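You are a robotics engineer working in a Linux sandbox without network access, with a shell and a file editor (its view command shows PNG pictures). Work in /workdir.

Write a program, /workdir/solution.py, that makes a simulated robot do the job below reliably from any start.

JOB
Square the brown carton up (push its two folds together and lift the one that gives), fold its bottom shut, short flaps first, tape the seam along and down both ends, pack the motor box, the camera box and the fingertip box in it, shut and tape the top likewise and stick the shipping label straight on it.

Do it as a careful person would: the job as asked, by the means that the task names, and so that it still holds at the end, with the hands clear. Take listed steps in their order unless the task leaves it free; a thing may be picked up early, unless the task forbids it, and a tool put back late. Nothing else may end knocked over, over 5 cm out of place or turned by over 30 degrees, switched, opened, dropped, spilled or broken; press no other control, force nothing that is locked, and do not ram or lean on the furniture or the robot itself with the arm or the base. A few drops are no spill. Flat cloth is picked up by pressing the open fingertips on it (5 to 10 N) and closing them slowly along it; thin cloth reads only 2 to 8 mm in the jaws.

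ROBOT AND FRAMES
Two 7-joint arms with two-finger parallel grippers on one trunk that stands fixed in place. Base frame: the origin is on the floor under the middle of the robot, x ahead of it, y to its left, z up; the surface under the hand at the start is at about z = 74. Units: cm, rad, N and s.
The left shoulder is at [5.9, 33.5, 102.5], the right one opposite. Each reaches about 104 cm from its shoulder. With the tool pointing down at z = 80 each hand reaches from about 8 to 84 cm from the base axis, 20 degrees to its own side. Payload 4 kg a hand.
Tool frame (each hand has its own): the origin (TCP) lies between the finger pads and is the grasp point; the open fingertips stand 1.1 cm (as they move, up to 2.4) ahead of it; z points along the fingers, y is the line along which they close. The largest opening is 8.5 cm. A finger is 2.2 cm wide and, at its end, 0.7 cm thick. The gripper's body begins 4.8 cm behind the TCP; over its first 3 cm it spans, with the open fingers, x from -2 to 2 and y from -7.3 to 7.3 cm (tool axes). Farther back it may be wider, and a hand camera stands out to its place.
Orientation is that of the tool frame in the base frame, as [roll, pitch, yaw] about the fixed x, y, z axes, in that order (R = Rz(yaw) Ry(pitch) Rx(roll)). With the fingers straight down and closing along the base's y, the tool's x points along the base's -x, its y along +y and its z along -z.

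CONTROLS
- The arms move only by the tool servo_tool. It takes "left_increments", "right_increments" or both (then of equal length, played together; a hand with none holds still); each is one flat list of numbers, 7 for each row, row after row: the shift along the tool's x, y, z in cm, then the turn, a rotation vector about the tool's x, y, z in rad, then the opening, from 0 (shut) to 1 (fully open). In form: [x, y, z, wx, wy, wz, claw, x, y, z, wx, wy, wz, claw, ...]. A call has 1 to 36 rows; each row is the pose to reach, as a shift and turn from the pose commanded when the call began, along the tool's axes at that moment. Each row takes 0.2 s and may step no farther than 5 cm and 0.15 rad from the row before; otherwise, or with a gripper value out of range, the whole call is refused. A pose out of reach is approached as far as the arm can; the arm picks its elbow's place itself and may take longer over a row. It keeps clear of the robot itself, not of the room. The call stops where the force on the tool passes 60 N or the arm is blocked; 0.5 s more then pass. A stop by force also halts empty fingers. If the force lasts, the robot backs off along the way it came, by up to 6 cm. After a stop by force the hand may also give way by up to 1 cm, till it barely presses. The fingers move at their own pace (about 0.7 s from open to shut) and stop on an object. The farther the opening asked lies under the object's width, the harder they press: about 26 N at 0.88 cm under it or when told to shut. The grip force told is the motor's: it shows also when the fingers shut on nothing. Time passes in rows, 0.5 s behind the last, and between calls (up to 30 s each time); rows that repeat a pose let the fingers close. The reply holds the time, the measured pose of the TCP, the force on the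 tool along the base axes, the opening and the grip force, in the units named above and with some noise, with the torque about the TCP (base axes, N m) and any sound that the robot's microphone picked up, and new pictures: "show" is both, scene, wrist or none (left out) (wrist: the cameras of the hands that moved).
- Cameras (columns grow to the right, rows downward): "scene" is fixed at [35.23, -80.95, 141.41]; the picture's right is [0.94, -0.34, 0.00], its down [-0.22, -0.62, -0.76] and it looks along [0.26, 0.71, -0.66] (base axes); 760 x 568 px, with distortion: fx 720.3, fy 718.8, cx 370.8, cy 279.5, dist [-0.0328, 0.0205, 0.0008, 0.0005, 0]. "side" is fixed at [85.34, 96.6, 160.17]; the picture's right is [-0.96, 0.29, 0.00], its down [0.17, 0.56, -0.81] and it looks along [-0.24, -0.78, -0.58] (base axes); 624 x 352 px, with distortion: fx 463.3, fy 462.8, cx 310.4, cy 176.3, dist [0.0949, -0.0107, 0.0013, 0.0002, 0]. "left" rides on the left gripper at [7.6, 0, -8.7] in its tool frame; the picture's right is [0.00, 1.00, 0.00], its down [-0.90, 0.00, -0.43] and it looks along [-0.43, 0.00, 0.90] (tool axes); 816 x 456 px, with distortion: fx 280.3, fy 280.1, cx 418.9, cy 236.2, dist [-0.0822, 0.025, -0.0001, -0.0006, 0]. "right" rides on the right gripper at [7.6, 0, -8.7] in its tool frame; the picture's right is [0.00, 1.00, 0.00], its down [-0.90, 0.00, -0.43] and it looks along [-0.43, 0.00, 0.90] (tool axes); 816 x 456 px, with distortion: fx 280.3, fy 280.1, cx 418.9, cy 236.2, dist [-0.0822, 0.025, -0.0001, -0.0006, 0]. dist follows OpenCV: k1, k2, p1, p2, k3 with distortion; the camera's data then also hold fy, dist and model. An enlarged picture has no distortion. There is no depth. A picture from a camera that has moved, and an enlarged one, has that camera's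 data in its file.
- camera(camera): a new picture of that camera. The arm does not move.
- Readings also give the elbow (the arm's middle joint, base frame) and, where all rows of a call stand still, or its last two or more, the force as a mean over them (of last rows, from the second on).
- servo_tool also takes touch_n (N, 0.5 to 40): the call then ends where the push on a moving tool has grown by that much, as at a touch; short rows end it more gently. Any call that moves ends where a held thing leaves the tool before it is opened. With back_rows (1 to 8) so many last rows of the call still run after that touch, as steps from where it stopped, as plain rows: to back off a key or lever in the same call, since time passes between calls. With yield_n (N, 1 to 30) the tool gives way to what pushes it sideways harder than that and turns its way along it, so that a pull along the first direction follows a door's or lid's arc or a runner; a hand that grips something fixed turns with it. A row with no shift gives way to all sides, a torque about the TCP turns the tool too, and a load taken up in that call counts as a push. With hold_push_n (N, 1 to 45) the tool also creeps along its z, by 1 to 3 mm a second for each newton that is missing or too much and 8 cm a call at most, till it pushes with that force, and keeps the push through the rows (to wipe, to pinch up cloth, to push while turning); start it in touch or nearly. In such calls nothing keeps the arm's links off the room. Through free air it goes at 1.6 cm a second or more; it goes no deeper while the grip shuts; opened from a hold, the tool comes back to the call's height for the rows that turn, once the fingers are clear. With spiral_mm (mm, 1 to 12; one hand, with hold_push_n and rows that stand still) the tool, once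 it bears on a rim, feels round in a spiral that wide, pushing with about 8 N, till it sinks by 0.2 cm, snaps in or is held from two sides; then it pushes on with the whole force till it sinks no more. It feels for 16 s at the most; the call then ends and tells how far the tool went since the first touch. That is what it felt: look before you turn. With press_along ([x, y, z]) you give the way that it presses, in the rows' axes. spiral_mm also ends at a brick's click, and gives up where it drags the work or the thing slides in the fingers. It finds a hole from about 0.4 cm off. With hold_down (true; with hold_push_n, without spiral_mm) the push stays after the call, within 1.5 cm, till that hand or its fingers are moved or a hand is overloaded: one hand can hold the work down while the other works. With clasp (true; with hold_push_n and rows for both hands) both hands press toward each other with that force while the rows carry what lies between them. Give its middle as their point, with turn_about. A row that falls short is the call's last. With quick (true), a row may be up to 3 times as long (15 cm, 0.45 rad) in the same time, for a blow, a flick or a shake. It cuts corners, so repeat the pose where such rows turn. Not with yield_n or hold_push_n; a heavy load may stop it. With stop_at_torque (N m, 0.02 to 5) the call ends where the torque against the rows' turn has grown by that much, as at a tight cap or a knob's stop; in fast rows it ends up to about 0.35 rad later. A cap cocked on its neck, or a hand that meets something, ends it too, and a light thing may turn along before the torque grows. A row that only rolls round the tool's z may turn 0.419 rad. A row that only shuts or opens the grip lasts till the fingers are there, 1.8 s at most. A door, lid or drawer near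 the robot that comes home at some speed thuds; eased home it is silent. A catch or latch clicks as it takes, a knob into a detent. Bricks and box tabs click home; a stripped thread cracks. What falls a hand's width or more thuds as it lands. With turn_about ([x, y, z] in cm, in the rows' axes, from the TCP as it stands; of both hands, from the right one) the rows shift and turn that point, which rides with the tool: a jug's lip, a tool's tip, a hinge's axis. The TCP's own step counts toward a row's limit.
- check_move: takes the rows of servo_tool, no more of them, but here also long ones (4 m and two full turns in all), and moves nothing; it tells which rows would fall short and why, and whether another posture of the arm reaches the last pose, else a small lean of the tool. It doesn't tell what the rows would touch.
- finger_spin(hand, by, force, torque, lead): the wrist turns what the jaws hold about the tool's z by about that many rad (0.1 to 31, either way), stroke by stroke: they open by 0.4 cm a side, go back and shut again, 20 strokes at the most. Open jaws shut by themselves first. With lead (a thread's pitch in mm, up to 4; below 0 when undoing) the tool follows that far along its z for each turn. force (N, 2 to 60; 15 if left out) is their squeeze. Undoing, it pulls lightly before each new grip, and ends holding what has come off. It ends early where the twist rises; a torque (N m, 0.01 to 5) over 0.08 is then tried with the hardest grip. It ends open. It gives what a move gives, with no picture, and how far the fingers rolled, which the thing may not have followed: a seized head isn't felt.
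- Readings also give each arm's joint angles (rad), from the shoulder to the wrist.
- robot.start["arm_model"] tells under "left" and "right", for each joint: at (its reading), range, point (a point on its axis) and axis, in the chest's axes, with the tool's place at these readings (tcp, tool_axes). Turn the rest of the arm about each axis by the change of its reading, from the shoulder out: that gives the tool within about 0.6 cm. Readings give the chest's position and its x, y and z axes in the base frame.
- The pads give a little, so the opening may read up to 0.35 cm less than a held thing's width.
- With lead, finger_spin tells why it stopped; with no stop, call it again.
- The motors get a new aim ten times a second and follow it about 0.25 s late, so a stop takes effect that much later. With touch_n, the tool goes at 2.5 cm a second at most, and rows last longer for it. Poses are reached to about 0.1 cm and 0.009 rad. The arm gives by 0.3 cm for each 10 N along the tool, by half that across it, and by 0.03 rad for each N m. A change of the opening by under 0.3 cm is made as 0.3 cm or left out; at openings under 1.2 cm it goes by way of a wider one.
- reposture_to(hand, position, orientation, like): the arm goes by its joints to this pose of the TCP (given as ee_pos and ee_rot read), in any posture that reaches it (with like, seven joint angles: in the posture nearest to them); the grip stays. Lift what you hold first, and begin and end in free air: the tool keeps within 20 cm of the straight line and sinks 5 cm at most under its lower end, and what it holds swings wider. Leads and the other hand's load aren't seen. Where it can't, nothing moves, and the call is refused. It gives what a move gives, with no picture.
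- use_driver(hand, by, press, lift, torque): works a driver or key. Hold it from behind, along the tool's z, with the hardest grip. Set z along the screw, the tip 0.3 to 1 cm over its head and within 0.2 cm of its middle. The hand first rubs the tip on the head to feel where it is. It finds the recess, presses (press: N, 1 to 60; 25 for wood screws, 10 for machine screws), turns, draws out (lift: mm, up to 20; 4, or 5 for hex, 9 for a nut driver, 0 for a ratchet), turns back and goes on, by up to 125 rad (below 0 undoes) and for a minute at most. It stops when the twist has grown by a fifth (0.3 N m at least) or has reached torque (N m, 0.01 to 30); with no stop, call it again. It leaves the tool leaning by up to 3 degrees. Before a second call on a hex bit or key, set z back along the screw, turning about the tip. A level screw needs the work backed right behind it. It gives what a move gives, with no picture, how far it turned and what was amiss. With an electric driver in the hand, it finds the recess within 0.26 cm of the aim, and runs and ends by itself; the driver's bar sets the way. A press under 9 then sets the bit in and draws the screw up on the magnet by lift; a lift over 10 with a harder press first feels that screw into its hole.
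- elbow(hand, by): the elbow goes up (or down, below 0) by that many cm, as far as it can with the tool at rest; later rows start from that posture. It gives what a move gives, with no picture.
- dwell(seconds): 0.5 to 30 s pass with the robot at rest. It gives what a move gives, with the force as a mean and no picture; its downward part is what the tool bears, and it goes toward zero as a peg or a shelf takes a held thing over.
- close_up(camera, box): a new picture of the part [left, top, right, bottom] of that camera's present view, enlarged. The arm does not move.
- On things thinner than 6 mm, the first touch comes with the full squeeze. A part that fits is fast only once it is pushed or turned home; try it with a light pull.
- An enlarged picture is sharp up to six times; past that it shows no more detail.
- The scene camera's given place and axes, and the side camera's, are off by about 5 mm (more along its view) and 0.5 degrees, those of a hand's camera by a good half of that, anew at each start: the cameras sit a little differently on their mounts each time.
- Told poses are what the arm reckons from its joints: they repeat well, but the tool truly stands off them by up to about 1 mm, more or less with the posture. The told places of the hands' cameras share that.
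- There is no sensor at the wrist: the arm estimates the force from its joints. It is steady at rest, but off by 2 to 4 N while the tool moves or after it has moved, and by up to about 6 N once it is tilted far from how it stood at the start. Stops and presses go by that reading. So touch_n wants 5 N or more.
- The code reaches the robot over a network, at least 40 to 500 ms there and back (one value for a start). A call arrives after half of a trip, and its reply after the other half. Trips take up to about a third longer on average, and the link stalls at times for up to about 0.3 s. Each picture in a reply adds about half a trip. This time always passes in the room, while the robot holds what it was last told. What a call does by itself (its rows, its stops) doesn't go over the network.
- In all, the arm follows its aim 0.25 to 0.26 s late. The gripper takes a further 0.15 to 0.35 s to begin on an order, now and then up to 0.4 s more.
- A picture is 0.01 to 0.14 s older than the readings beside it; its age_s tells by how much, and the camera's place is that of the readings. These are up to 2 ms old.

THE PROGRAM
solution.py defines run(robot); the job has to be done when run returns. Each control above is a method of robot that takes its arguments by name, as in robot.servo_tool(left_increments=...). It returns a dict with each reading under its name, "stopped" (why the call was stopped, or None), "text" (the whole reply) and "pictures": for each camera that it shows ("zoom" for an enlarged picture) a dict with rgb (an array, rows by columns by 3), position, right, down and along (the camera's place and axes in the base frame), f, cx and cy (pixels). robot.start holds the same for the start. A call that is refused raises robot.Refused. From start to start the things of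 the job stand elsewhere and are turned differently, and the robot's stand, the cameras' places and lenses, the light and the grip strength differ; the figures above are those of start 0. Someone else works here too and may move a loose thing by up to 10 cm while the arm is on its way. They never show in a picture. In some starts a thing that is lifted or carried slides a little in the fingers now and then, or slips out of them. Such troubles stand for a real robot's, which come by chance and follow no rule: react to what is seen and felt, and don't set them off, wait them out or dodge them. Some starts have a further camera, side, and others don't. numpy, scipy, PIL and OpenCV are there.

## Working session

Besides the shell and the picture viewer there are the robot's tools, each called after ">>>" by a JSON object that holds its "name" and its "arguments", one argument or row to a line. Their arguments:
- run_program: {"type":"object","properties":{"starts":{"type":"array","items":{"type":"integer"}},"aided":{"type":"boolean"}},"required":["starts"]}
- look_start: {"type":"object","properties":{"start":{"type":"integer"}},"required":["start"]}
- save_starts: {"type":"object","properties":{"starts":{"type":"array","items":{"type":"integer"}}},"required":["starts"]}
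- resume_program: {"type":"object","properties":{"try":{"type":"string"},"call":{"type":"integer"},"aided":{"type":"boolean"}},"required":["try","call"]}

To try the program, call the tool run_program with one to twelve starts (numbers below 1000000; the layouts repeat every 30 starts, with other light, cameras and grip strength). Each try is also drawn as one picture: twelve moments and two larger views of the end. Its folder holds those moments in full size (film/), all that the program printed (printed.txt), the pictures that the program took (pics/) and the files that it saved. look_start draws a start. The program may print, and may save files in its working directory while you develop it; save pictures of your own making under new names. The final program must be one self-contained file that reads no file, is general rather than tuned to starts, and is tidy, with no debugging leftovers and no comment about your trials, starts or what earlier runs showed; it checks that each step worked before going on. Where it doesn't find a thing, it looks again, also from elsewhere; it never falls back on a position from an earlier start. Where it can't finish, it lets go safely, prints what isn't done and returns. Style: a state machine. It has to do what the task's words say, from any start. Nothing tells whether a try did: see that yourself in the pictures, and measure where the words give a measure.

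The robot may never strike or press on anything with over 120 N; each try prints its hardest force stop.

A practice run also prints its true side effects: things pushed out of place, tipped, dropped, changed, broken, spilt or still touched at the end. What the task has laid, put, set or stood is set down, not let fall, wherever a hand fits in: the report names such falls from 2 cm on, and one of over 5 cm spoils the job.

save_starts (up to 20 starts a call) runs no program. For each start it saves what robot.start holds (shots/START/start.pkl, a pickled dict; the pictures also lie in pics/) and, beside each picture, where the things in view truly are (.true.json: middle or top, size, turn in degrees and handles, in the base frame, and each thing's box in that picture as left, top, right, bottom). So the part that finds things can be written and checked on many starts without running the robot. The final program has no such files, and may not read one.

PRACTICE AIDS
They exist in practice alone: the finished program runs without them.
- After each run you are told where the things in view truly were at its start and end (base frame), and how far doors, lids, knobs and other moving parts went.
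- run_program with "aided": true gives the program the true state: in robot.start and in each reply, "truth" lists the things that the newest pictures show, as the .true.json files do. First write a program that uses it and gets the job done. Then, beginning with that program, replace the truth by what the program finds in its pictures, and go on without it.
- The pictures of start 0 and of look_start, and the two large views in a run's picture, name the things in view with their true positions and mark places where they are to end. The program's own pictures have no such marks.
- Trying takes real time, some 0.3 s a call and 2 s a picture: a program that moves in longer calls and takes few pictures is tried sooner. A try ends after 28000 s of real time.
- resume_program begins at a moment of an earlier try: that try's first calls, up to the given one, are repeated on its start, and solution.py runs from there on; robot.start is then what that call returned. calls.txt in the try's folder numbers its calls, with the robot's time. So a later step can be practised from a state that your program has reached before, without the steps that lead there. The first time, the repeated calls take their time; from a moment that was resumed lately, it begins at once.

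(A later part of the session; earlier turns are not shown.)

```bash
cd /workdir; sed -n 1,480p parts/f_job.py
```

```text
# --------------------------------------------------------------------------------------------------- job

# Where the arms reach all round the carton with ease, and the narrower range in which they can tape it: middle and spread.
HANDY = np.array([[47.0, -19.0, 8.0], [10, 12, 16]])
HANDY_FOR_TAPE = np.array([[48.0, -18.0, 17.0], [5, 8, 7]])
SHIFTS = (0, 3, 6, 9)
FLAPS = dict.fromkeys(("left", "right", "near", "far"), 8)
STEPS = ["square the carton", "fold the bottom shut", "tape the bottom", *(f"pack the {name}" for name in BOXES),
         "shut the top", "tape the top", "stick the label on"]


def moved(first, second, period=360, slack=1.0):
    """Whether two places differ by more than looking twice would explain, times `slack`."""
    return np.hypot(first.x - second.x, first.y - second.y) > 1.2 * slack or abs(wrap(first.yaw - second.yaw, period)) > 8 * slack


def skewed(carton, skew):
    """The lying carton with its walls at another angle and its lowest wall where it is."""
    x, y, _ = carton.at(HALF_V * (cos(carton.skew) - cos(skew)))
    return carton._replace(x=x, y=y, skew=skew)


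def opened_up(flat, shift):
    x, y, _ = flat.at(-shift)
    return skewed(flat._replace(x=x, y=y), 28)


Held = namedtuple("Held", "name width way_back")


class Job:
    """The state machine. Each state looks first, acts, and returns the next state; on Trouble it is tried again."""

    def __init__(self, robot):
        self.rig = Rig(robot)
        self.mounts, self.gains = dict.fromkeys(HANDS, np.zeros(6)), dict.fromkeys(HANDS, np.ones(3))
        self.bench, self.carton, self.places, self.packed = None, None, {}, {}
        self.held, self.grip, self.fallen = {}, None, set()
        self.gun_home, self.strips, self.taped = None, [], False
        self.visits, self.troubles, self.troubled, self.done = Counter(), Counter(), False, []

    def run(self, state="survey"):
        while state:
            try:
                self.visits[state] += 1
                if self.visits[state] > 16:
                    break
                state, self.troubled = getattr(self, state)(), False
            except (Trouble, self.rig.robot.Refused) as trouble:
                print(f"{state}: {trouble}")
                key = state, len(self.done)
                self.troubles[key] += 1
                self.troubled = True
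                self.back_off()
                if self.troubles[key] > 3:
                    break
        self.let_go()
        missing = [step for step in STEPS if step not in self.done]
        print("Not done: " + ", ".join(missing) + "." if missing else "The carton is packed, taped and labelled.")

    def finished(self, step):
        if step not in self.done:
            self.done.append(step)

    def took(self, hand, name, grip, load, way_back):
        self.held[hand], self.grip, self.rig.load[hand] = Held(name, self.rig.width(hand), way_back), grip, load
        self.fallen.discard(name)

    def emptied(self, hand):
        self.held.pop(hand, None)
        self.rig.load[hand] = NO_LOAD

    def still_holds(self, hand):
        """Whether a hand's load is still in its jaws; if not, it has fallen about there."""
        if hand in self.held and self.rig.width(hand) < 0.6 * self.held[hand].width - 0.01:
            name, pose = self.held[hand].name, self.rig.pose(hand)
            print(f"The {name} has slipped from the jaws.")
            x, y, _ = pose.p + pose.R @ self.rig.load[hand][:, :3].mean(0)
            self.places[name] = Place(x, y, self.places[name].yaw)
            self.fallen.add(name)
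            self.emptied(hand)
        return hand in self.held

    # Keeping clear

    def things(self, *but):
        but += tuple(held.name for held in self.held.values())
        return [solid for name, place in self.places.items() if name not in but for solid in blocks_of(name, place)]

    def around(self, *but):
        """The blocks of everything but the carton and the things named."""
        return self.bench.blocks + self.things(*but)

    def everything(self, *but):
        return self.around(*but) + [self.carton.bounds()]

    def back_off(self):
        """Draws the hands back and up from wherever they were interrupted."""
        for hand in HANDS:
            self.rig.resync(hand)
            pose = self.rig.aim[hand]
            rise = min(16, 109 - pose.p[2])
            if self.still_holds(hand) and pose.p[2] < 120:
                rise = max(rise, 6)
            back = shifted(pose, -pose.R[:, 2] * 2)
            for _ in range(2):
                if rise < 1 or not self.rig.move({hand: [back, above(back, rise)]}, cm=2):
                    break

    def let_go(self):
        """Puts back what is still held and takes both hands away from the work."""
        try:
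            for hand in filter(self.still_holds, HANDS):
                name, _, way_back = self.held[hand]
                if name == "gun":
                    self.return_gun()
                else:
                    plan = self.rig.plan(hand, [(0, way_back)], self.everything("feeder"))
                    self.rig.begin({hand: plan}, self.everything(), settle=False)
                    self.set_down(hand, plan)
            for hand in HANDS if self.carton else ():
                self.rig.park(hand, self.everything())
        except (Trouble, self.rig.robot.Refused) as trouble:
            print(f"clearing away: {trouble}")

    # Looking

    def snap(self, hand, load_hidden=True):
        picture = self.rig.note(self.rig.robot.camera(camera=hand))["pictures"][hand]
        view = View(picture, np.vstack([self.rig.balls(each, self.rig.load[each] if load_hidden else NO_LOAD) for each in HANDS]))
        view.calibrate(self.mounts[hand], self.gains[hand])
        return view

    def look(self, options, blocks=None):
        """Pictures from the best of the options given for one hand or both."""
        blocks = blocks or self.everything()
        if len(options) == 2:
            plans = self.rig.plan_both(options, blocks)
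        else:
            plans = {hand: self.rig.plan(hand, choices, blocks, load=self.rig.load[hand]) for hand, choices in options.items()}
        self.rig.begin(plans, blocks, settle=False)
        return [self.snap(hand) for hand in options]

    def watch(self, *guesses, **steps):
        """Looks at the carton from both sides and measures its place and the angles named in `steps`."""
        for azimuth, elevation, distance in ((105, 52, 42), (135, 62, 48)):
            views = self.look({hand: sights(self.carton.centre, self.carton.yaw + SIDE[hand] * azimuth, elevation, distance)
                               for hand in HANDS if hand not in self.held})
            match = Match(views, Carton.shape, self.things())
            fits = [match.fit(guess, {"x": 3, "y": 3, "yaw": 8, **steps}, 6) for guess in guesses or [self.carton]]
            carton = max(fits, key=lambda fit: match.tally(fit)[0] if -5 < fit.skew < 135 else -np.inf)
            if match.agreement(carton) > 0.88:
                self.carton = carton
                return views
        raise Trouble("the carton is not seen as it should be")

    def confirm(self, *hands):
        """A last look from where the hands stand ready: the carton must still be where it was measured."""
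        match = Match([self.snap(hand) for hand in hands or HANDS], Carton.shape, self.things())
        carton = match.fit(self.carton, {"x": 2, "y": 2, "yaw": 6}, 3, hold=600)
        if moved(carton, self.carton):
            self.carton = carton
            raise Trouble("the carton has been moved")

    def make_sure(self, name, hand):
        """A last look from where a hand stands ready: the thing must still be where it was found."""
        known, views, fallen = self.places[name], [self.snap(hand)], name in self.fallen
        if fallen:
            match = Match(views, partial(shape_at, name), self.carton.blocks() if name in BOXES else [])
            self.places[name] = match.fit(known, {"x": 0.8, "y": 0.8, "yaw": 4}, 3, hold=200)
        seen = match.agreement(self.places[name]) > 0.6 if fallen else self.see(name, views)
        if not seen or moved(known, self.places[name], 180 if name in BOXES else 360, 2 if fallen else 1):
            raise Trouble(f"the {name} has been moved")

    def glance(self, target, azimuth, elevation, distance):
        """A picture of a point, by the hand on its side of the carton; none if that hand cannot get there."""
        hand = "left" if target[1] > self.carton.y else "right"
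        options = sights(target, SIDE[hand] * azimuth, elevation, distance)
        return self.look({hand: options}) if self.rig.rate(hand, options, self.everything()) else []

    def searching(self, name):
        """Pictures to find a thing in: from above its last place, from farther off, then from all sides of the carton."""
        last = np.array([*self.places[name][:2], KINDS[name].level])
        for sight in ((160, 74, 32), (100, 65, 44), (200, 60, 44)):
            yield from self.glance(last, *sight)
        for u, v, azimuth in ((-28, 0, 110), (28, 0, 110), (0, -14, 180), (0, 16, 60)):
            yield from self.glance(on_bench(self.carton.at(u, v), 3), azimuth, 68, 42)

    def look_for(self, name):
        """Finds a thing; one that has fallen or does not show as usual is measured from two sides."""
        views = []
        for view in self.searching(name):
            views.append(view)
            if name not in self.fallen and self.see(name, [view]):
                return self.places[name]
            if name != "label" and self.see_fallen(name, views[-2:]):
                middle = frame_of(self.places[name], KINDS[name].level)[0]
                if self.see_fallen(name, self.glance(middle, 70, 62, 30) + self.glance(middle, 165, 62, 30) + [view]):
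                    return self.places[name]
        raise Trouble(f"the {name} is not seen")

    def see_fallen(self, name, views):
        """Like see, for a box or the gun on whichever side it rests; the gun may also lie on the carton."""
        things, top = self.things(name), self.carton.at(up=SHUT_TOP)[2] - TABLE
        if name in BOXES:
            place = find_fallen_box(name, views, things + self.carton.blocks(), barred=self.bench.blocks)
        else:
            place = find_fallen_gun(views, things + self.carton.blocks()) or find_fallen_gun(views, things, top)
        if place and name == "gun" and lies_flat(place):
            self.places[name] = Place(*place[:3])
        elif place:
            self.places[name] = place
            self.fallen.add(name)
        return place is not None

    def see(self, name, views):
        """Updates a thing's place from pictures; False if they do not show it."""
        hiding = self.carton.blocks() if self.carton else []
        if name in BOXES:
            hiding += [solid for other in ("gun", "label", "tape roll") if other in self.places for solid in blocks_of(other, self.places[other])]
        place = find(name, views, hiding, self.bench.blocks if self.bench and name in BOXES else [])
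        if place:
            self.places[name] = place
            if name == "label":
                self.places["feeder"] = place
        return place is not None

    def look_round(self):
        """Brings the places of the loose things up to date; those not seen keep their last place."""
        for hand, names in (("left", [name for name in ("label", *BOXES) if name in self.places]), ("right", ["gun"])):
            middle = np.mean([(*self.places[name][:2], TABLE + 3) for name in names], 0)
            views = self.look({hand: sights(middle, SIDE[hand] * 120, 72, 42)})
            for name in names:
                self.see(name, views)

    def survey(self):
        """Looks over the bench from several sides, finds how the cameras sit on their mounts, and finds the things."""
        rig, again = self.rig, self.visits["survey"] - 1
        unknown = [MAST, block((80, 0, 88), np.eye(3), (42, 200, 30)), block((45, 0, 80), np.eye(3), (60, 200, 14))]
        rig.play({hand: [opened(above(rig.aim[hand], max(0, 107 - rig.aim[hand].p[2])), 1.0)] for hand in HANDS})
        views = {hand: [self.snap(hand)] for hand in HANDS}
        for x, azimuth, elevation, roll in ((42, 180, 78, 180), (52, 170, 58, 180), (48, 90, 74, 0)):
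            options = {hand: [option for option in sights(np.array([x, y + again * 5 * (-1) ** again, 76.0]), SIDE[hand] * azimuth, elevation, 47, (roll,))]
                       for hand, y in (("left", 10), ("right", -42))}
            for hand, view in zip(HANDS, self.look(options, unknown)):
                views[hand].append(view)
        self.mounts, self.gains = find_mounts(views), {hand: colour_gain(views[hand]) for hand in HANDS}
        for hand in HANDS:
            for view in views[hand]:
                view.calibrate(self.mounts[hand], self.gains[hand])
        views = views["left"] + views["right"]
        self.bench, self.places = find_bench(views), {}
        unseen = [name for name in ("gun", "label", *BOXES) if not self.see(name, views)]
        self.places.update(find_bystanders(views))
        carton = find_flat_carton(views, self.things())
        unseen += ["bench"] * (self.bench is None) + ["carton"] * (carton is None)
        if unseen:
            raise Trouble("not seen: " + ", ".join(unseen))
        self.carton, self.gun_home = carton, self.places["gun"]
        return "place_flat"

    # Squaring the carton

    def placings(self, carton, places, wanted, front=0.5, margin=0.0):
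        """The cost of standing a carton at places: too near other things, or over the bench's edge."""
        gap, nearest = carton.gaps(places, self.around())
        return crowding(gap - margin, wanted) + 3 * np.maximum(self.bench.front + front - nearest, 0)

    def opening_costs(self, places):
        """Rough costs (places, SHIFTS) of opening the flat carton at places and sliding it right meanwhile."""
        flat, u = self.carton, np.c_[-sin(places[:, 2]), cos(places[:, 2]), np.zeros(len(places))]

        def finger_gaps(reach, heights):
            balls = [[[*on_bench(place + along * reach + [aside, 0, 0], height), 1.3] for height in heights]
                     for aside in (-3, 0, 3) for place, along in zip(places, u)]
            return gap_to_blocks(np.array(balls), self.around()).reshape(3, -1).max(0)

        cost = self.placings(flat, places, 2) + crowding(finger_gaps(22.7, (1.5, 4)), 2) + crowding(finger_gaps(-22.7, (1.5, 4)), 2)
        totals = []
        for shift in SHIFTS:
            front = places + u * (9.1 - shift)
            totals.append(self.placings(flat._replace(skew=135), front + u * 6.5, 2.5) + self.placings(flat._replace(skew=22), front - u * 8.6, 2.5)
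                          + crowding(finger_gaps(-21.5 - shift, (7.5,)), 2) + np.linalg.norm(front[:, :2] - [49, -18], axis=1) ** 2 / 100 + shift / 12)
        return (cost + np.abs(places[:, 2]) / 10)[:, None] + np.transpose(totals)

    def opening_plans(self, flat, shift):
        return self.rig.plan_both({hand: opening_options(hand, flat, shift) for hand in HANDS}, self.around(), tried=5)

    def best_opening(self, places, tries):
        """The best way to open and square the flat carton at one of some places: its cost, the carton there, and the shift."""
        def cost_at(way):
            flat = self.carton.moved_to(way)
            return cost_of(lambda: self.opening_plans(flat, way[3]), lambda: self.squaring_plans(opened_up(flat, way[3])))

        ways = np.array([(*place, shift) for place in places for shift in SHIFTS])
        cost, row = best_place(ways, self.opening_costs(places).ravel(), cost_at, tries, 7)
        return cost, self.carton.moved_to(ways[row or 0]), ways[row or 0, 3]

    def place_flat(self):
        """Drags the flat carton to where there is room to open it, unless it lies there."""
        if self.visits["place_flat"] > 1:
            self.watch()
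        here = self.best_opening(np.array([self.carton[:3]]), 3)[0]
        if here < 7 + 2 * self.visits["place_flat"]:
            return "open_up"
        places = np.array(list(product(np.arange(self.bench.front + 15, self.bench.front + 23, 1.2), np.arange(-44, -12, 1.2), (-6, 0, 6))))
        cost, goal, _ = self.best_opening(places, 6)
        if min(here, cost) == np.inf:
            raise Trouble("there is no room to open the carton")
        if here < cost + 1.5 * self.visits["place_flat"]:
            return "open_up"
        plans = self.rig.plan_both({hand: drag_options(hand, self.rig.arms[hand].shoulder, self.carton, goal) for hand in HANDS}, self.around())
        self.start(plans)
        self.play(plans, 1, 2)
        self.play(plans, 2, 3, cm=0.5, rest=1)
        self.play(plans, 3, 4, cm=1.2, rad=0.04)
        self.carton = goal
        self.play(plans, 4, 5)
        return "place_flat"

    def start(self, plans):
        """Brings the hands to the starts of their plans and makes sure of the carton."""
        self.rig.begin(plans, self.everything())
        self.confirm(*plans)

    def play(self, plans, first, end=None, **options):
        self.rig.play({hand: plan.path[first:end] for hand, plan in plans.items()}, **options)

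    def open_up(self):
        """Pushes the two folds together and lifts the right one, which gives."""
        if self.visits["open_up"] > 1:
            self.watch(self.carton._replace(skew=FLAT), self.carton._replace(skew=25), skew=8)
            if self.carton.skew > 16:
                return "square"
            self.carton = self.carton._replace(skew=max(self.carton.skew, FLAT))
        cost, _, shift = self.best_opening(np.array([self.carton[:3]]), 3)
        if cost == np.inf:
            return "place_flat"
        plans = self.opening_plans(self.carton, shift)
        self.start(plans)
        self.play(plans, 1, 2, cm=3)
        self.play(plans, 2, 7, cm=0.5, rad=0.05)
        self.play(plans, 7, 12, cm=1.2, rad=0.06, rest=5)
        self.play(plans, 12, 16, cm=1.2, rad=0.06)
        self.carton = opened_up(self.carton, shift)
        self.play(plans, 16)
        return "square"

    def squaring_plans(self, carton):
        swept = [solid for skew in np.linspace(carton.skew, 135, 4) for solid in skewed(carton, skew).blocks()[5:8]]
        return self.rig.pair({"left": self.rig.rate("left", overbend_options("left", carton), self.around() + swept, tried=12),
                              "right": self.rig.rate("right", overbend_options("right", carton), self.around())})

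    def square(self):
        """Folds the walls far past square and holds them there, since they spring back, until they rest square."""
        self.watch(*(skewed(self.carton, skew) for skew in (30, 60, 90)), skew=12)
        if self.carton.skew < 16:
            return "open_up"
        if self.carton.skew > 86:
            self.finished("square the carton")
            self.look_round()
            return "turn"
        plans = self.squaring_plans(self.carton)
        self.start(plans)
        self.play(plans, 1, 2, cm=2.5)
        self.play(plans, 2, 3, cm=0.6, rest=1)
        self.play(plans, 3, 10, cm=1.2, rest=2)
        for pose in between(*plans["right"].path[9:11], 7):
            if np.linalg.norm(self.rig.force("right")) < 13:
                self.rig.play({"right": [pose]}, rest=2)
        self.rig.wait(5)
        self.play(plans, 11, 13, cm=1.5)
        self.carton = skewed(self.carton, 90)
        self.play(plans, 13, cm=3)
        return "square"

    # Turning it over

    def station(self, roll, *works):
        """The best place for the carton in that attitude; works make the plans for what is to be done there, the last first."""
        carton, (middle, spread) = self.carton._replace(roll=roll), HANDY_FOR_TAPE if self.taping_plans in works else HANDY
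        places = np.array(list(product(np.arange(38, 60, 2.0), np.arange(-36, -6, 2.0), (0, 7, 13, 18, 24))))
        rough = self.placings(carton, places, 5, -0.5, 1.7 + self.visits["askew"]) + (((places - middle) / spread) ** 2).sum(1)

        def cost_at(place):
            goal = carton.moved_to(place)
            swept = max(self.placings(stage, [stage[:3]], 2, -9)[0] for stage in carry_stages(self.carton, goal)[1:-1])
            return swept + cost_of(*(partial(work, goal) for work in (*works, partial(self.carry_plans, self.carton))))

        cost, row = best_place(places, rough, cost_at, 8, 3 + 4.8 * len(works))
        if row is not None:
            return carton.moved_to(places[row])
        if len(works) < 2:
            raise Trouble("there is no place to work on the carton")
        return self.station(roll, *works[1:])

    def carry_plans(self, start, goal):
        return self.rig.plan_both({hand: carry_options(hand, start, goal) for hand in HANDS}, self.around(), tried=10)

    def rolling_plans(self, carton):
        return self.carry_plans(carton, carton._replace(roll=carton.roll + (-90 if carton.sealed else 90)))

    def carry(self, goal):
        plans = self.carry_plans(self.carton, goal)
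        self.start(plans)
        self.play(plans, 1, 2)
        self.play(plans, 2, 3, cm=0.7, rest=2)
        self.carton = goal
        self.play(plans, 3, 11, cm=1.5, rad=0.08)
        self.play(plans, 11, 12, cm=0.3)
        self.rig.release({hand: plan.path[12:13] for hand, plan in plans.items()}, cm=0.7)
        self.play(plans, 13)

    def turn(self):
        """Rolls the carton by quarter turns till the end to be worked on is up; one that stands askew is set down anew."""
        wanted = -90 if self.carton.sealed else 90
        if self.visits["turn"] > 1:
            self.watch_rolled()
        if self.carton.roll == wanted:
            return "pack" if self.carton.sealed else "fold_short"
        if self.carton.roll % 90:
            self.visits["askew"] += 1
            self.look_round()
        else:
            self.make_room(self.rolling_plans)
        roll = np.clip(90 * round(self.carton.roll / 90 + 0.55 * np.sign(wanted)), -90, 90)
        works = {90: (self.taping_plans, self.bottom_plans, self.short_plans), 0: (self.rolling_plans,),
                 -90: (self.taping_plans, self.top_plans, self.short_plans, self.packing_plans)}
        self.carry(self.station(roll, *works[roll]))
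        return "turn"

    def watch_rolled(self):
        """Like watch, for a carton that may lie on another side than thought, or have come down on something."""
        sealed = self.carton.sealed
        views = self.watch() if sealed else self.watch(self.carton, self.carton._replace(roll=90 - self.carton.roll))
        match = Match(views, Carton.shape, self.things())
        if sealed:
            self.carton = match.fit(as_tape_tells(views, self.carton), {"x": 1, "y": 1, "yaw": 3, **FLAPS})
        askew = match.fit(self.carton, {"x": 3, "y": 1, "yaw": 3, "roll": 10})
        if abs(askew.roll - self.carton.roll) > 12 and match.agreement(askew) > match.agreement(self.carton) + 0.025:
            self.carton = askew

    def make_room(self, work):
        """Moves the carton to a better place if the arms can hardly do a work on it where it stands."""
        key = work.__name__, len(self.done)
        if cost_of(partial(work, self.carton)) > 12 + 6 * self.visits[key]:
            self.visits[key] += 1
            self.carry(self.station(self.carton.roll, work))
            self.watch()

    # Folding the flaps

    def short_plans(self, carton):
        return self.rig.plan_both({hand: short_flap_options(hand, carton, 120 if carton.sealed else 163) for hand in HANDS}, self.around())

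    def fold_short(self):
        """Folds both short flaps at once, so that the carton stays put; the bottom's so far that they stay in."""
        sealed = self.carton.sealed
        views = self.watch(left=15, right=15)
        if not sealed and min(self.carton.left, self.carton.right) > 45:
            self.carton = self.carton._replace(**{hand: short_flap_angle(views, self.carton, SIDE[hand]) for hand in HANDS})
        if min(self.carton.left, self.carton.right) > (52 if sealed else 87):
            return "fold_top" if sealed else "fold_bottom"
        self.make_room(self.short_plans)
        plans = self.short_plans(self.carton)
        self.start(plans)
        self.play(plans, 1, 2)
        self.play(plans, 2, 11, cm=1.3)
        self.rig.wait(3)
        self.carton = self.carton.folded(63 if sealed else 95, 0)
        self.play(plans, 11, cm=2.5)
        return "fold_short"

    def flaps_folded(self):
        self.watch(near=15, far=15)
        return min(self.carton.near, self.carton.far) > 38

    def bottom_plans(self, carton):
```

```bash
cd /workdir; sed -n 481,970p parts/f_job.py
```

```text
        return self.rig.plan_both({hand: long_flap_options(hand, carton, 1.5, 96) for hand in HANDS}, self.around())

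    def fold_bottom(self):
        """Folds both long flaps at once over the short ones."""
        if self.visits["fold_bottom"] > 1 and self.flaps_folded():
            self.finished("fold the bottom shut")
            return "fetch_gun"
        self.make_room(self.bottom_plans)
        plans = self.bottom_plans(self.carton)
        self.start(plans)
        self.play(plans, 1, 2)
        self.play(plans, 2, 8, cm=1.3)
        self.rig.wait(2)
        self.carton = self.carton.folded(92, 50)
        self.play(plans, 8, cm=2.5)
        return "fold_bottom"

    def top_plans(self, carton):
        """Plans for the left hand at the near flap, the right one on the short flaps, and the right one at the far flap."""
        hold, nears = short_flap_hold(carton), long_flap_options("left", carton, 4, 95)
        plans = self.rig.plan_both({"left": [(cost, path[:2] + path[1:8]) for cost, path in nears],
                                    "right": [(0, hold + [opened(hold[-1], 0.62)] * 5 + [opened(hold[0], 0.62)])]}, self.around())
        far = self.rig.plan("right", long_flap_options("right", carton, 5, 95, (1, -1)), self.around(), beside=plans["left"].balls[-1])
        return {"near": plans["left"]._replace(path=nears[plans["left"].index][1]), "hold": plans["right"], "far": far}

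    def fold_top(self):
        """The right hand holds the short flaps down while the left folds and pins the near flap; then it folds the far one."""
        if self.visits["fold_top"] > 1 and self.flaps_folded():
            self.finished("shut the top")
            return "fetch_gun"
        self.make_room(self.top_plans)
        rig, carton = self.rig, self.carton
        near, hold, far = self.top_plans(carton).values()
        self.start({"left": near, "right": hold})
        rig.play({"left": near.path[1:2], "right": hold.path[1:2]})
        rig.play({"right": hold.path[2:3]}, cm=1, rest=1)
        rig.grip("right", 0.62)
        rig.play({"left": near.path[2:8]}, cm=1.3, rest=1)
        self.carton = carton.folded(90, 0)._replace(near=90)
        rig.release({"right": hold.path[-1:]}, cm=2)
        if not rig.travel("right", far, self.everything()):
            raise Trouble("the right hand finds no way behind the far flap")
        rig.play({"right": far.path[:2]})
        rig.play({"right": far.path[2:8]}, cm=1.3)
        rig.wait(2)
        self.carton = carton.folded(88, 50)
        rig.play({"left": near.path[8:], "right": far.path[8:]}, cm=2)
        return "fold_top"

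    # Taping

    def fetch_gun(self):
        """Takes the tape gun by its handle; one that lies badly is taken as it can be, and first laid down properly."""
        if self.taped and self.troubles["fetch_gun", len(self.done)] > 2:
            print("The tape gun is not put back.")
            return "check_tape"
        if not self.taped:
            self.make_room(self.taping_plans)
        rig, place = self.rig, self.look_for("gun")
        at_home = lies_flat(place) and self.gun_home and not moved(place, self.gun_home, slack=2.5)
        if self.taped and at_home:
            return "check_tape"
        if lies_flat(place) and not at_home and "gun" not in self.fallen:
            self.gun_home = place
        grip, plan = self.gun_grip_at(place)
        if plan is None:
            self.pull_free("gun", ["right"], [gun_taking(place, grip)[-1] for _, grip in makeshift_grips(place)], self.gun_home)
            return "fetch_gun"
        rig.begin({"right": plan}, self.everything())
        rig.play({"right": plan.path[1:2]})
        self.make_sure("gun", "right")
        path = gun_taking(self.places["gun"], grip)
        rig.play({"right": path[1:]}, cm=1.5, rest=1, touch_n=20)
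        if abs(rig.grip("right", 0) - (3.3 if grip.side % 180 else 2.0)) > 0.7:
            rig.grip("right", path[-1].opening)
            raise Trouble("the tape gun's handle is not in the jaws")
        self.took("right", "gun", grip, gun_load(grip), None)
        rig.move({"right": [opened(above(path[-1], 11), 0)]}, cm=3)
        return "tape" if grip == GUN_GRIP and not self.taped else "return_gun"

    def gun_grip_at(self, place):
        """The best grip on the gun and the plan to take it, if any, with a view to what is to be done with it next."""
        rig, blocks = self.rig, self.everything("gun")
        grips = [(0, GUN_GRIP)] if lies_flat(place) else []
        if "gun" in self.fallen or not grips:
            grips += makeshift_grips(place)
        plans = rig.rate("right", [(cost, gun_taking(place, grip)) for cost, grip in grips], blocks + blocks_of("gun", place)[:2])
        laters = {index: self.gun_plans(self.carton, grip) if grip == GUN_GRIP and not self.taped
                  else rig.rate("right", gun_returns(self.gun_home, grip), blocks, gun_load(grip))
                  for index, (_, grip) in enumerate(grips) if any(plan.index == index for plan in plans[:40])}
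        plan = min((plan for plan in plans if laters.get(plan.index)), key=lambda plan: onward(plan, laters[plan.index]), default=None)
        return (grips[plan.index][1], plan) if plan else (None, None)

    def measure_grip(self):
        """Measures how the gun sits in the jaws; False if it is gone."""
        rig = self.rig
        view, pose = self.snap("right", load_hidden=False), rig.pose("right")
        if not self.still_holds("right"):
            return False

        def shape_of(grip, eye):
            p, R = hand_on_gun(grip)
            return gun_shape(pose.p - pose.R @ R.T @ p, pose.R @ R.T, eye)

        match = Match([view], shape_of)
        guess = max((self.grip._replace(lean=self.grip.lean + turn) for turn in sorted(range(-30, 46, 5), key=abs)), key=match.agreement)
        self.grip = match.fit(guess, {"lean": 3, "along": 0.6, "high": 0.3}, 4, hold=200)
        rig.load["right"] = gun_load(self.grip)
        return True

    def gun_sits_well(self):
        return self.measure_grip() and abs(self.grip.lean - GUN_GRIP.lean) < 9 and abs(self.grip.along - GUN_GRIP.along) < 1.5

    def bear(self, inward, wanted, give, free, hand="right"):
        """Moves a hand in or out till it presses as hard as wanted, and tells how far in it went."""
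        rig, start, depth = self.rig, self.rig.aim[hand], 0
        for _ in range(7):
            missing = wanted + (rig.force(hand) - free) @ inward
            if abs(missing) < wanted / 4:
                return depth
            depth += np.clip(missing * give, -0.35, 0.35)
            rig.play({hand: [shifted(start, inward * depth)]}, rest=2)
        if missing > wanted / 2:
            raise Trouble(f"the {hand} hand meets nothing to press on")
        return depth

    def tape(self):
        """Lays one strip up the right end, along the seam and down the left end, while the left hand holds the carton."""
        if not self.gun_sits_well():
            return "return_gun"
        if self.troubled or self.strips:
            self.watch(near=12, far=12)
        rig, carton = self.rig, self.carton
        gun, ahead, beside, behind = self.taping_plans(carton, self.grip).values()
        rig.begin({"left": ahead, "right": gun}, self.everything())
        self.confirm("left")
        self.hold_down(ahead)
        self.carton = carton.folded(90, 90)

        def roll(stretch, shift=0, cm=1.0):
            rig.play({"right": [shifted(pose, shift) for pose in taping(carton, TAPE_WAY[stretch], self.grip)]}, cm=cm, rad=0.06, rest=2)

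        def press_on_top(stretch, wanted, give):
            longer = self.bear(-Z, wanted, give, free) / sin(TAPE_WAY[stretch][-1][2])
            self.grip = self.grip._replace(along=self.grip.along + longer)

        if not self.gun_sits_well():
            rig.release({"left": ahead.path[:1]}, cm=2)
            return "return_gun"
        roll("near", cm=3)
        free = rig.force("right")
        roll("start")
        shift = carton.u * self.bear(carton.u, 6.5, 0.13, free)
        roll("foot", shift)
        rig.sounds.clear()
        roll("up", shift)
        press_on_top("up", 11, 0.025)
        roll("first third")
        self.hold_down(beside, instead_of=ahead)
        press_on_top("first third", 10, 0.04)
        roll("second third")
        press_on_top("second third", 9, 0.05)
        roll("last third")
        self.hold_down(behind, instead_of=beside)
        roll("past", cm=0.7)
        for beyond in (0, 0.7, 1.4, 2.1):
            roll("over", carton.u * beyond, cm=0.7)
            if (rig.force("right") - free)[2] < 6:
                break
        roll("in", carton.u * beyond, cm=0.7)
        shift = carton.u * (beyond - self.bear(-carton.u, 7.5, 0.1, free))
        roll("down", shift)
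        self.strips.append(not any("snap" in sound for sound in rig.sounds))
        roll("cut", shift)
        off, up = taping(carton, TAPE_WAY["away"], self.grip)
        rig.play({"right": [off]}, cm=1)
        rig.release({"left": behind.path[:1]}, cm=2)
        rig.park("left", self.everything())
        rig.move({"right": [up]}, cm=3)
        self.taped = self.strips[-1] or len(self.strips) > 1
        return "return_gun" if self.taped else "tape"

    def hold_down(self, plan, instead_of=None):
        rig = self.rig
        if instead_of:
            rig.release({"left": [above(instead_of.path[-1], 7)]}, cm=2)
            rig.grip("left", 0)
            if not rig.travel("left", plan, self.everything()):
                raise Trouble("the left hand finds no way to its next hold")
        rig.play({"left": plan.path[:1]}, rest=2)
        rig.play({"left": plan.path[1:2]}, cm=2.5)
        rig.play({"left": plan.path[2:]}, cm=0.6, rest=1)

    def gun_plans(self, carton, grip):
        return self.rig.rate("right", [(0, taping(carton, sum(TAPE_WAY.values(), []), grip))], self.around("gun"), gun_load(grip))

    def taping_plans(self, carton, grip=GUN_GRIP):
        """Plans for the gun, and for the left hand's three holds."""
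        rig, blocks = self.rig, self.around("gun")
        ends = dict(zip(TAPE_WAY, 3 * (np.cumsum([len(way) for way in TAPE_WAY.values()]) - 1)))
        stretches = np.s_[ends["first third"]::-6], np.s_[ends["first third"]:ends["last third"] + 1:2], np.s_[ends["last third"]:-3:6]
        ways = []
        for gun in self.gun_plans(carton, grip)[:6:2]:
            plans = {"gun": gun}
            for (name, hold), stretch in zip(TAPE_HOLDS.items(), stretches):
                found = rig.rate("left", hold_options(carton, **hold), blocks, beside=np.vstack(gun.balls[stretch]), tried=10)
                if not found:
                    break
                plans[name] = found[0]
            else:
                ways.append((sum(plan.cost for plan in plans.values()), plans))
                if ways[-1][0] < 9:
                    break
        if not ways:
            raise Trouble("the arms have no way to tape the carton")
        return min(ways, key=lambda way: way[0])[1]

    def return_gun(self):
        """Lays the tape gun back where it was taken from; one that has slipped from the jaws is picked up again."""
        rig = self.rig
        if not self.measure_grip():
            return "fetch_gun"
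        plan = rig.plan("right", gun_returns(self.gun_home, self.grip), self.everything(), load=rig.load["right"])
        rig.begin({"right": plan}, self.everything())
        if not self.measure_grip():
            return "fetch_gun"
        _, near, down, *away = gun_returns(self.gun_home, self.grip)[plan.index][1]
        rig.play({"right": [near]}, cm=3, rest=1)
        rig.move({"right": [above(down, -2)]}, cm=0.5, touch_n=9)
        if not self.still_holds("right"):
            self.back_off()
            return "fetch_gun"
        rig.grip("right", away[0].opening)
        self.emptied("right")
        self.places["gun"] = self.gun_home
        if self.grip.side:
            self.fallen.add("gun")
        rig.release({"right": [shifted(pose, rig.aim["right"].p - down.p) for pose in away]}, cm=2)
        return "check_tape" if self.taped and not self.grip.side else "fetch_gun"

    def check_tape(self):
        """The flaps must stay shut, and the tape must show along the seam and down both ends; else another strip is laid."""
        views, self.taped = self.watch(near=12, far=12), False
        if min(self.carton.near, self.carton.far) < 76:
            return "fetch_gun" if len(self.strips) < 4 else None
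        self.carton = self.carton._replace(near=90, far=90)
        if tape_shows(views, self.carton) is None:
            ends = {hand: self.carton.at(SIDE[hand] * HALF_U, up=2) for hand in HANDS}
            views += self.look({hand: sights(ends[hand], self.carton.yaw + SIDE[hand] * 100, 40, 30) for hand in HANDS})
        if tape_shows(views, self.carton):
            self.finished("tape the top" if self.carton.sealed else "tape the bottom")
        elif len(self.strips) < 3:
            return "fetch_gun"
        self.strips = []
        if self.carton.sealed:
            return "take_label"
        self.carton = self.carton._replace(sealed=True).folded(0, 0)
        self.look_round()
        return "turn"

    # Packing

    def pick_options(self, name, holds):
        """Options for holds (lean, offset) on a box from either end; the index of an option is twice that of its hold."""
        place, options = self.places[name], []
        for (lean, offset), turn in product(holds, (0, 180)):
            down = holding_box(name, place._replace(yaw=place.yaw + turn), lean, offset, 1.8)
            options.append((abs(offset) / 1.5 + abs(lean) / 30, [above(down, 14), above(down, 7), down]))
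        return options

    def pick_plans(self, hand, name, holds):
        """The plans to pick a box up, each with its hold."""
        plans = self.rig.rate(hand, self.pick_options(name, holds), self.everything(name), tried=2 * len(holds))
        return [(holds[plan.index // 2], plan) for plan in plans]

    def slot_plans(self, hand, name, holds, carton):
        """The plans to set a box into its slot, best first, for each hold that allows it."""
        ways = list(product(holds, slots_for(name, {**self.packed, **self.places}[name], carton, self.packed), (0, 180)))
        downs = [holding_box(name, place._replace(yaw=place.yaw + turn), *hold, 0.9) for hold, place, turn in ways]
        options = [(0, [above(down, 21.5), above(down, 10), above(down, 5), down]) for down in downs]
        yielding = carton._replace(skew=90, **{flap: max(getattr(carton, flap) - 9, -2) for flap in FLAPS})
        walls = [solid for k, solid in enumerate(yielding.blocks()) if not 4 <= k < 8]
        plans = {}
        for plan in self.rig.rate(hand, options, self.around(name) + walls, tried=len(options)):
            plans.setdefault(ways[plan.index][0], []).append(plan)
        return plans

    def packing_plans(self, carton):
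        """Plans for the left hand, which is nearest to the boxes, at the slots that are hardest to reach."""
        plans = {}
        for name in ("motor box", "camera box"):
            ways = [best for best, *_ in self.slot_plans("left", name, [(0, 0), (13, 0)], carton).values()]
            plans[name] = min(ways, key=lambda plan: plan.cost, default=Plan(6, None, None, None, None))
        return plans

    def pack(self):
        """Picks the next box up; one that no hand can take straight to its slot is first drawn to a better place."""
        name = next((name for name in BOXES if name not in self.packed), None)
        if name is None:
            return "fold_short"
        if self.visits["pack"] > 1:
            self.watch(**FLAPS)
        if name in self.fallen and self.lies_inside(name, self.look({"left": sights(self.carton.centre, 180, 78, 42)})):
            return "pack"
        self.look_for(name)
        holds = list(product((0, 7, 13), (0, 1.2, -1.2)))
        slots = {hand: self.slot_plans(hand, name, holds, self.carton) for hand in HANDS}
        easiest = {hand: min(best.cost for best, *_ in slots[hand].values()) for hand in HANDS if slots[hand]}
        if not easiest:
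            self.carry(self.station(self.carton.roll, self.packing_plans))
            return "pack"
        ways = [(onward(plan, slots[hand][hold]), hand, hold, plan)
                for hand in easiest for hold, plan in self.pick_plans(hand, name, holds) if hold in slots[hand]]
        cost, hand, hold, plan = min(ways, key=lambda way: way[0], default=(np.inf, None, None, None))
        if cost > min(easiest.values()) + 8.5 + 5 * self.visits[name]:
            self.visits[name] += 1
            takers = [hand for hand in easiest if easiest[hand] < min(easiest.values()) + 3]
            self.pull_free(name, takers, [path[-1] for _, path in self.pick_options(name, holds[:1])])
            return "pack"
        self.pick(hand, name, hold, plan)
        return "stow"

    def pick(self, hand, name, hold, plan):
        rig = self.rig
        rig.begin({hand: plan}, self.everything())
        rig.play({hand: plan.path[1:2]})
        self.make_sure(name, hand)
        down = min((path[-1] for _, path in self.pick_options(name, [hold])), key=lambda pose: np.linalg.norm(pose.R - plan.path[-1].R))
        rig.play({hand: [above(down, 4)]})
        rig.play({hand: [down]}, cm=1, touch_n=14)
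        size = size_of(name, self.places[name])
        if not min(size) - 0.55 < rig.grip(hand, 0) < size[1] + 0.55:
            rig.grip(hand, down.opening)
            raise Trouble(f"the {name} is not in the jaws")
        self.took(hand, name, hold, box_load(size, *hold), [above(down, 14), above(down, 3), down])
        rig.move({hand: [opened(above(down, 14), 0)]}, cm=3)

    def set_down(self, hand, plan):
        """Lowers the held thing along a plan till it touches, lets go and leaves the same way."""
        rig, path = self.rig, plan.path
        rig.play({hand: [opened(pose, 0) for pose in path[:-1]]}, cm=2.5)
        for touch in (7, 14):
            rig.move({hand: [opened(above(path[-1], -0.4), 0)]}, cm=0.5, touch_n=touch)
            if rig.pose(hand).p[2] < path[-1].p[2] + 0.8 or not self.still_holds(hand):
                break
        rig.grip(hand, path[-1].opening)
        self.emptied(hand)
        rig.release({hand: path[-2::-1]}, cm=3)

    def stow(self):
        """Sets the held box into its slot and looks that it lies there."""
        hand = next(filter(self.still_holds, HANDS), None)
        if hand is None:
            return "pack"
        if self.troubled:
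            self.watch(**FLAPS)
        name = self.held[hand].name
        plan, *_ = self.slot_plans(hand, name, [self.grip], self.carton).get(self.grip, [None])
        if plan is None:
            raise Trouble(f"the {name} cannot be brought to its slot")
        self.rig.begin({hand: plan}, self.everything(), settle=False)
        self.confirm(OTHER[hand], hand)
        self.set_down(hand, plan)
        self.places[name] = Place(*plan.path[-1].p[:2], self.carton.yaw)
        self.fallen.add(name)
        self.lies_inside(name, [self.snap(hand)])
        return "pack"

    def lies_inside(self, name, views):
        carton = self.carton
        outside = [block(carton.at(u * (HALF_U + 101), v * (HALF_V + 101)), yawed(carton.yaw), (200, 200, 40)) for u, v in ((1, 0), (-1, 0), (0, 1), (0, -1))]
        place = spot(name, views, [], CARTON_FLOOR, outside) or find_fallen_box(name, views, [], CARTON_FLOOR, outside)
        if place:
            self.packed[name] = place
            del self.places[name]
            self.finished(f"pack the {name}")
        return place is not None

    def pull_free(self, name, takers, grips, home=None):
        """Draws a thing along, by a fingertip on its top, to where one of the hands named can take it by one of some grips."""
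        rig, place, blocks = self.rig, self.places[name], self.everything(name)
        own, mesh = blocks_of(name, place), np.array(list(product(np.linspace(-1, 1, 4), repeat=3)))
        top = own[0].centre + Z * (np.abs(own[0].R[2]) @ own[0].half)
        shifts = np.array([yawed(way) @ X * reach for way in range(0, 360, 15) for reach in (4, 7, 11, 16, 24)])
        swept = np.vstack([solid.centre + (mesh * solid.half) @ solid.R.T for solid in own]) + shifts[:, None, None] * np.linspace(0, 1, 9)[:, None, None]
        gaps = gap_to_blocks(np.pad(swept, [(0, 0)] * 3 + [(0, 1)]), blocks)
        clear = (gaps.min(1) > np.minimum(gaps[:, 0] - 0.1, 0.7)) & (top[0] + shifts[:, 0] > self.bench.front + 2 + 1.5 * own[0].half.max())

        def awkwardness(grip, hand):
            span = np.linalg.norm(grip.p + shifts - grip.R[:, 2] * WRIST - rig.arms[hand].shoulder, axis=1)
            gap = gap_to_blocks(hand_balls(grip.p + shifts, grip.R, grip.opening), blocks)
            return crowding(gap, 3.5) + (np.maximum(span - 60, 0) + np.maximum(36 - span, 0)) / 3

        costs = np.min([awkwardness(grip, hand) for grip in grips for hand in takers], 0) + np.linalg.norm(shifts, axis=1) / 15
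        costs += np.linalg.norm(shifts[:, :2] + place[:2] - home[:2], axis=1) / 6 if home else 0
        best = [k for k in np.argsort(costs) if clear[k]]
        for tried in (best[:3], best[3:15:2]):
            options = [(costs[k] + cost, path) for k in tried for cost, path in pull_options(top, shifts[k])]
            ways = [(plan, hand) for hand in HANDS if options for plan in rig.rate(hand, options, blocks)[:1]]
            if ways:
                break
        else:
            raise Trouble(f"no hand can get at the {name}")
        plan, hand = min(ways, key=lambda way: way[0].cost)
        rig.begin({hand: plan}, self.everything())
        self.make_sure(name, hand)
        self.play({hand: plan}, 1, 2, rest=2)
        free = rig.force(hand)
        self.play({hand: plan}, 2, 3, cm=0.4, rest=2)
        rig.play({hand: [above(plan.path[3], -self.bear(-Z, 11, 0.03, free, hand))]}, cm=0.8)
        self.places[name] = place._replace(**dict(zip("xy", (plan.path[3].p - plan.path[2].p)[:2] + place[:2])))
        self.play({hand: plan}, 4)

    # Labelling

    def label_place(self):
        """The middle of the label's place, on the far flap, and the way that the label points from the left hand."""
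        return self.carton.at(v=3.6, up=SHUT_TOP + 0.05), -self.carton.u

    def take_label(self):
        """Pinches the label's overhanging end and peels it off the feeder."""
        rig, known = self.rig, self.look_for("label")
        holds = list(product((0, 15, -15, 30, -30), (1, -1)))
        takes = rig.rate("left", [(abs(turn) / 20, label_taking(known, turn, camera)) for turn, camera in holds], self.everything("label", "feeder"))
        lays = rig.rate("left", [(0, label_laying(*self.label_place(), *hold)) for hold in holds], self.around())
        cost, plan = min(((onward(take, [lay for lay in lays if lay.index == take.index]), take) for take in takes),
                         key=lambda way: way[0], default=(np.inf, None))
        if cost == np.inf:
            raise Trouble("the left hand has no way to the label")
        rig.begin({"left": plan}, self.everything())
        self.make_sure("label", "left")
        path = label_taking(known, *holds[plan.index])
        rig.play({"left": path[1:2]}, cm=3)
        rig.play({"left": path[2:3]}, cm=1)
        rig.grip("left", 0)
        rig.play({"left": path[3:4]}, cm=0.4, rad=0.04)
        rig.play({"left": path[4:5]}, cm=0.5)
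        rig.play({"left": path[5:]}, cm=1.2, rest=2)
        if rig.width("left") < 0.02:
            raise Trouble("the label is not in the jaws")
        hanging = [[*(Z * finger_reach(0) + yawed(known.yaw) @ [5, aside, -4] @ path[-1].R), 4] for aside in (-2.5, 2.5)]
        self.took("left", "label", holds[plan.index], np.array(hanging), [opened(pose, 0.3) for pose in path[:1:-1]])
        return "lay_label"

    def lay_label(self):
        """Lays the label down from its far end, which the right hand presses while the left one lets go."""
        if not self.still_holds("left"):
            return None
        if self.troubled:
            self.watch()
        rig, (middle, way) = self.rig, self.label_place()
        lay = rig.plan("left", [(0, label_laying(middle, way, *self.grip))], self.around())
        press = rig.plan("right", press_options([middle + way * 3.7], way), self.around(), beside=np.vstack(lay.balls[::3]))
        rig.begin({"left": lay, "right": press}, self.everything())
        self.confirm("right")
        rig.play({"left": lay.path[1:2]}, cm=2, rest=2)
        rig.play({"left": lay.path[2:5]}, cm=0.6, rest=1)
        rig.play({"right": press.path[1:2]})
        rig.play({"right": press.path[2:3]}, cm=0.4, rest=2)
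        rig.grip("left", 0.25)
        self.emptied("left")
        del self.places["label"]
        rig.release({"left": lay.path[5:6]}, cm=0.5)
        rig.play({"left": lay.path[6:]})
        rig.release({"right": press.path[3:]}, cm=2)
        return "press_label"

    def press_label(self):
        """Presses the label down all along, and looks that it lies straight on the shut carton."""
        rig, (middle, way) = self.rig, self.label_place()
        plan = rig.plan("right", press_options([middle + way * along for along in (3.7, 0, -3.7)], way), self.around())
        rig.begin({"right": plan}, self.everything())
        rig.play({"right": plan.path[1:2]})
        rig.play({"right": plan.path[2:-1]}, cm=0.6)
        rig.play({"right": plan.path[-1:]})
        views = self.look({hand: sights(middle, SIDE[hand] * 120, 65, 34) for hand in HANDS})
        label = label_on(views, self.carton)
        if label is None or abs(wrap(label.yaw - self.carton.yaw - 90, 180)) > 8:
            print("The label does not lie straight on the carton.")
        else:
            self.finished("stick the label on")
        return None


def run(robot):
    Job(robot).run()
```

```bash
cd /workdir; ls runs | tail -12; cat tmp/h8.py; cat dev/state.py; grep -n "def find_fallen_gun" -A32 parts/d_things.py
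```

```text
047_start16
047_start19
047_start20
047_start22
047_start25
047_start26
047_start6
047_start8
048_start10
049_start26
050_start14
051_start6
exec(open('/workdir/dev/state.py').read())
run,call=sys.argv[1].split('@'); rg=np.random.default_rng(int(sys.argv[2])); N=int(sys.argv[3])
base=job_at(run,int(call) if call else None); home=base.gun_home
def fresh():
    job=job_at(run,int(call) if call else None); b=job.bench.blocks; b[-1]=b[-1]._replace(centre=b[-1].centre-[0,14,0]); job.held={}; job.rig.load=dict.fromkeys(HANDS,NO_LOAD); job.fallen={'gun'}; job.make_sure=lambda *a:None; return job
mesh=np.array(list(product((-.8,0,.8),repeat=3)))
for n in range(N):
    job=fresh()
    while N>1:
        rest=GUN_RESTS[rg.choice(5,p=[.35,.25,.15,.2,.05])]
        p=Place(rg.uniform(job.bench.front+8,job.bench.front+46),rg.uniform(home.y-8,5),rg.uniform(0,360),*rest)
        pts=np.vstack([s.centre+(mesh*s.half)@s.R.T for s in blocks_of('gun',p)])
        if gap_to_blocks(np.pad(pts,((0,0),(0,1))),job.everything('gun'))>0 and pts[:,0].min()>job.bench.front-6: job.places['gun']=p; break
    out=[]; t=time.time()
    for k in range(4):
        p=job.places['gun']; out.append(np.round(p[:2]).astype(int).tolist())
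        g,plan=job.gun_grip_at(p)
        if plan: out.append('OK %.1f'%plan.cost); break
        try: job.pull_free('gun',['right'],[gun_taking(p,g)[-1] for _,g in makeshift_grips(p)],home)
        except Trouble as e: out.append(str(e)); break
    print('yaw %d roll %d pitch %d'%(p.yaw,p.roll,p.pitch),*out,'%.0fs'%(time.time()-t),flush=True)
print('carton',np.round(job.carton[:3]),'home',np.round(home[:2]),'front',job.bench.front,'leaflet',job.bench.blocks[0].centre.round())
# offline access to a run: J=job_at(run,call), V=views(run,[pic numbers],job)
import sys; _argv=sys.argv; __name__='m'
exec(open('/workdir/dev/mock.py').read())
def rundir(run): return run if run.startswith('/') else '/workdir/runs/'+run
def load_state(run,call=None):
    fs=sorted(glob.glob(rundir(run)+'/state_*.txt')); f=fs[-1] if call is None else [f for f in fs if int(f.split('_')[-0+[i for i,p in enumerate(f.split('_')) if p.endswith('/state')][0]+1])<=call][-1]
    return eval(re.sub(r'short=([^,]*),',r'left=\1, right=\1,',open(f).read()),{**globals(),'array':lambda x,shape=None,dtype=float:np.array(x,dtype).reshape(shape or np.shape(x)),'float64':np.float64,'nan':np.nan})
def job_at(run,call=None):
    S=load_state(run,call); m=Mock({**S['rig']['reading'],**S['start']}); job=MockJob(m,0,0)
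    job.__dict__.update(S['job']); job.rig.aim,job.rig.load=S['rig']['aim'],S['rig']['load']; job.troubles=Counter(); job.state=S['state']; return job
def picfiles(run): return sorted([f for f in glob.glob(rundir(run)+'/pics/*.png') if re.search('left|right',f)],key=lambda f:int(os.path.basename(f).split('_')[0]))[-len(glob.glob(rundir(run)+'/balls_*.npy')):]
def views(run,nums,job):
    F=picfiles(run); out=[]
    for n in nums:
        f=F[n-1]; hand='left' if 'left' in os.path.basename(f) else 'right'
        v=View(pic(f),np.load(rundir(run)+'/balls_%03d.npy'%n)); v.calibrate(job.mounts[hand],job.gains[hand]); out.append(v)
    return out
def overlay(v,shape,scale=1):
    im=cv2.resize(v.rgb[:,:,::-1].copy(),None,fx=scale,fy=scale)
    for _,solids in shape:
        for o in v.outlines(np.asarray(solids)): cv2.polylines(im,[cv2.convexHull(np.clip(o*scale,-3000,3000).astype(np.int32))],True,(0,255,0),1)
    return im
169:def find_fallen_gun(views, hiding, raised=0.0):
170-    """The gun's place, on whichever side it lies: its handle is searched for, and the rest fitted; None if it is not seen."""
171-    match, handles = Match(views, partial(shape_at, "gun"), hiding), []
172-    for up, pitch, roll in GUN_RESTS:
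173-        origin, R = frame_of(Place(0, 0, 0, raised + up, pitch, roll), GUN_LEVEL)
174-        patches = [("red", weight, rectangle(12 * cos(pitch), width)) for weight, width in ((1, 2.4), (-1, 7))]
175-        score, bar = search(views, origin[2] + R[2] @ HANDLE + 1, patches, range(0, 180, 10), hiding)
176-        handles += [(score, Place(*(bar[:2] - yawed(yaw)[:2] @ R @ HANDLE), yaw, raised + up, pitch, roll)) for yaw in (bar.yaw, bar.yaw + 180)]
177-    least = max(0.15, 0.6 * max(score for score, _ in handles))
178-    guesses = [match.fit(guess, {"x": 1.5, "y": 1.5, "yaw": 6}, 1, hold=100) for score, guess in handles if score > least]
179-    fits = [match.fit(guess, {"x": 1, "y": 1, "yaw": 5, "up": 1, "pitch": 6, "roll": 10}, 4, hold=60 * len(views))
180-            for guess in sorted(guesses, key=match.agreement)[-3:]]
181-    handle = Match(views, lambda at, _: placed(GUN_SHAPE[:1], *frame_of(at, GUN_LEVEL)), hiding)
182-    return max((fit for fit in fits if match.agreement(fit) > 0.72 and handle.agreement(fit) > 0.55), key=match.tally, default=None)
183-
184-
185-def lies_flat(gun):
186-    return abs(gun.up) < 1.2 and abs(gun.pitch) < 7 and abs(gun.roll) < 12
187-
188-
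189-def find_bystanders(views):
190-    """The places of those things on the bench that have no part in the job, as far as they are seen."""
191-    found = {"tape roll": search(views, TABLE + 2, [("blue", 2.4, disc(5.6)), ("blue", -1.4, disc(3.4)), ("blue white", -1, disc(8))], [0]),
192-             "pen pot": search(views, TABLE + 1, [("dark", 1, disc(3.8)), ("table", -1, disc(3.8)), ("table", 0.7, disc(7)), ("dark", -1.5, disc(7))], [0])}
193-    return {name: place for name, (score, place) in found.items() if score > 0.3}
194-
195-
196-def find_flat_carton(views, hiding):
197-    size = 2 * (HALF_WALL + FLAP), 2 * (HALF_U + HALF_V)
198-    _, place = search(views, TABLE + 1, [("brown", 1, rectangle(*size))], range(-80, 90, 10), hiding)
199-    match = Match(views, Carton.shape, hiding)
200-    carton = match.fit(Carton(*place[:3], 0, FLAT, 0, 0, 0, 0, False), {"x": 1, "y": 1, "yaw": 4})
201-    return carton if match.agreement(carton) > 0.85 else None
```

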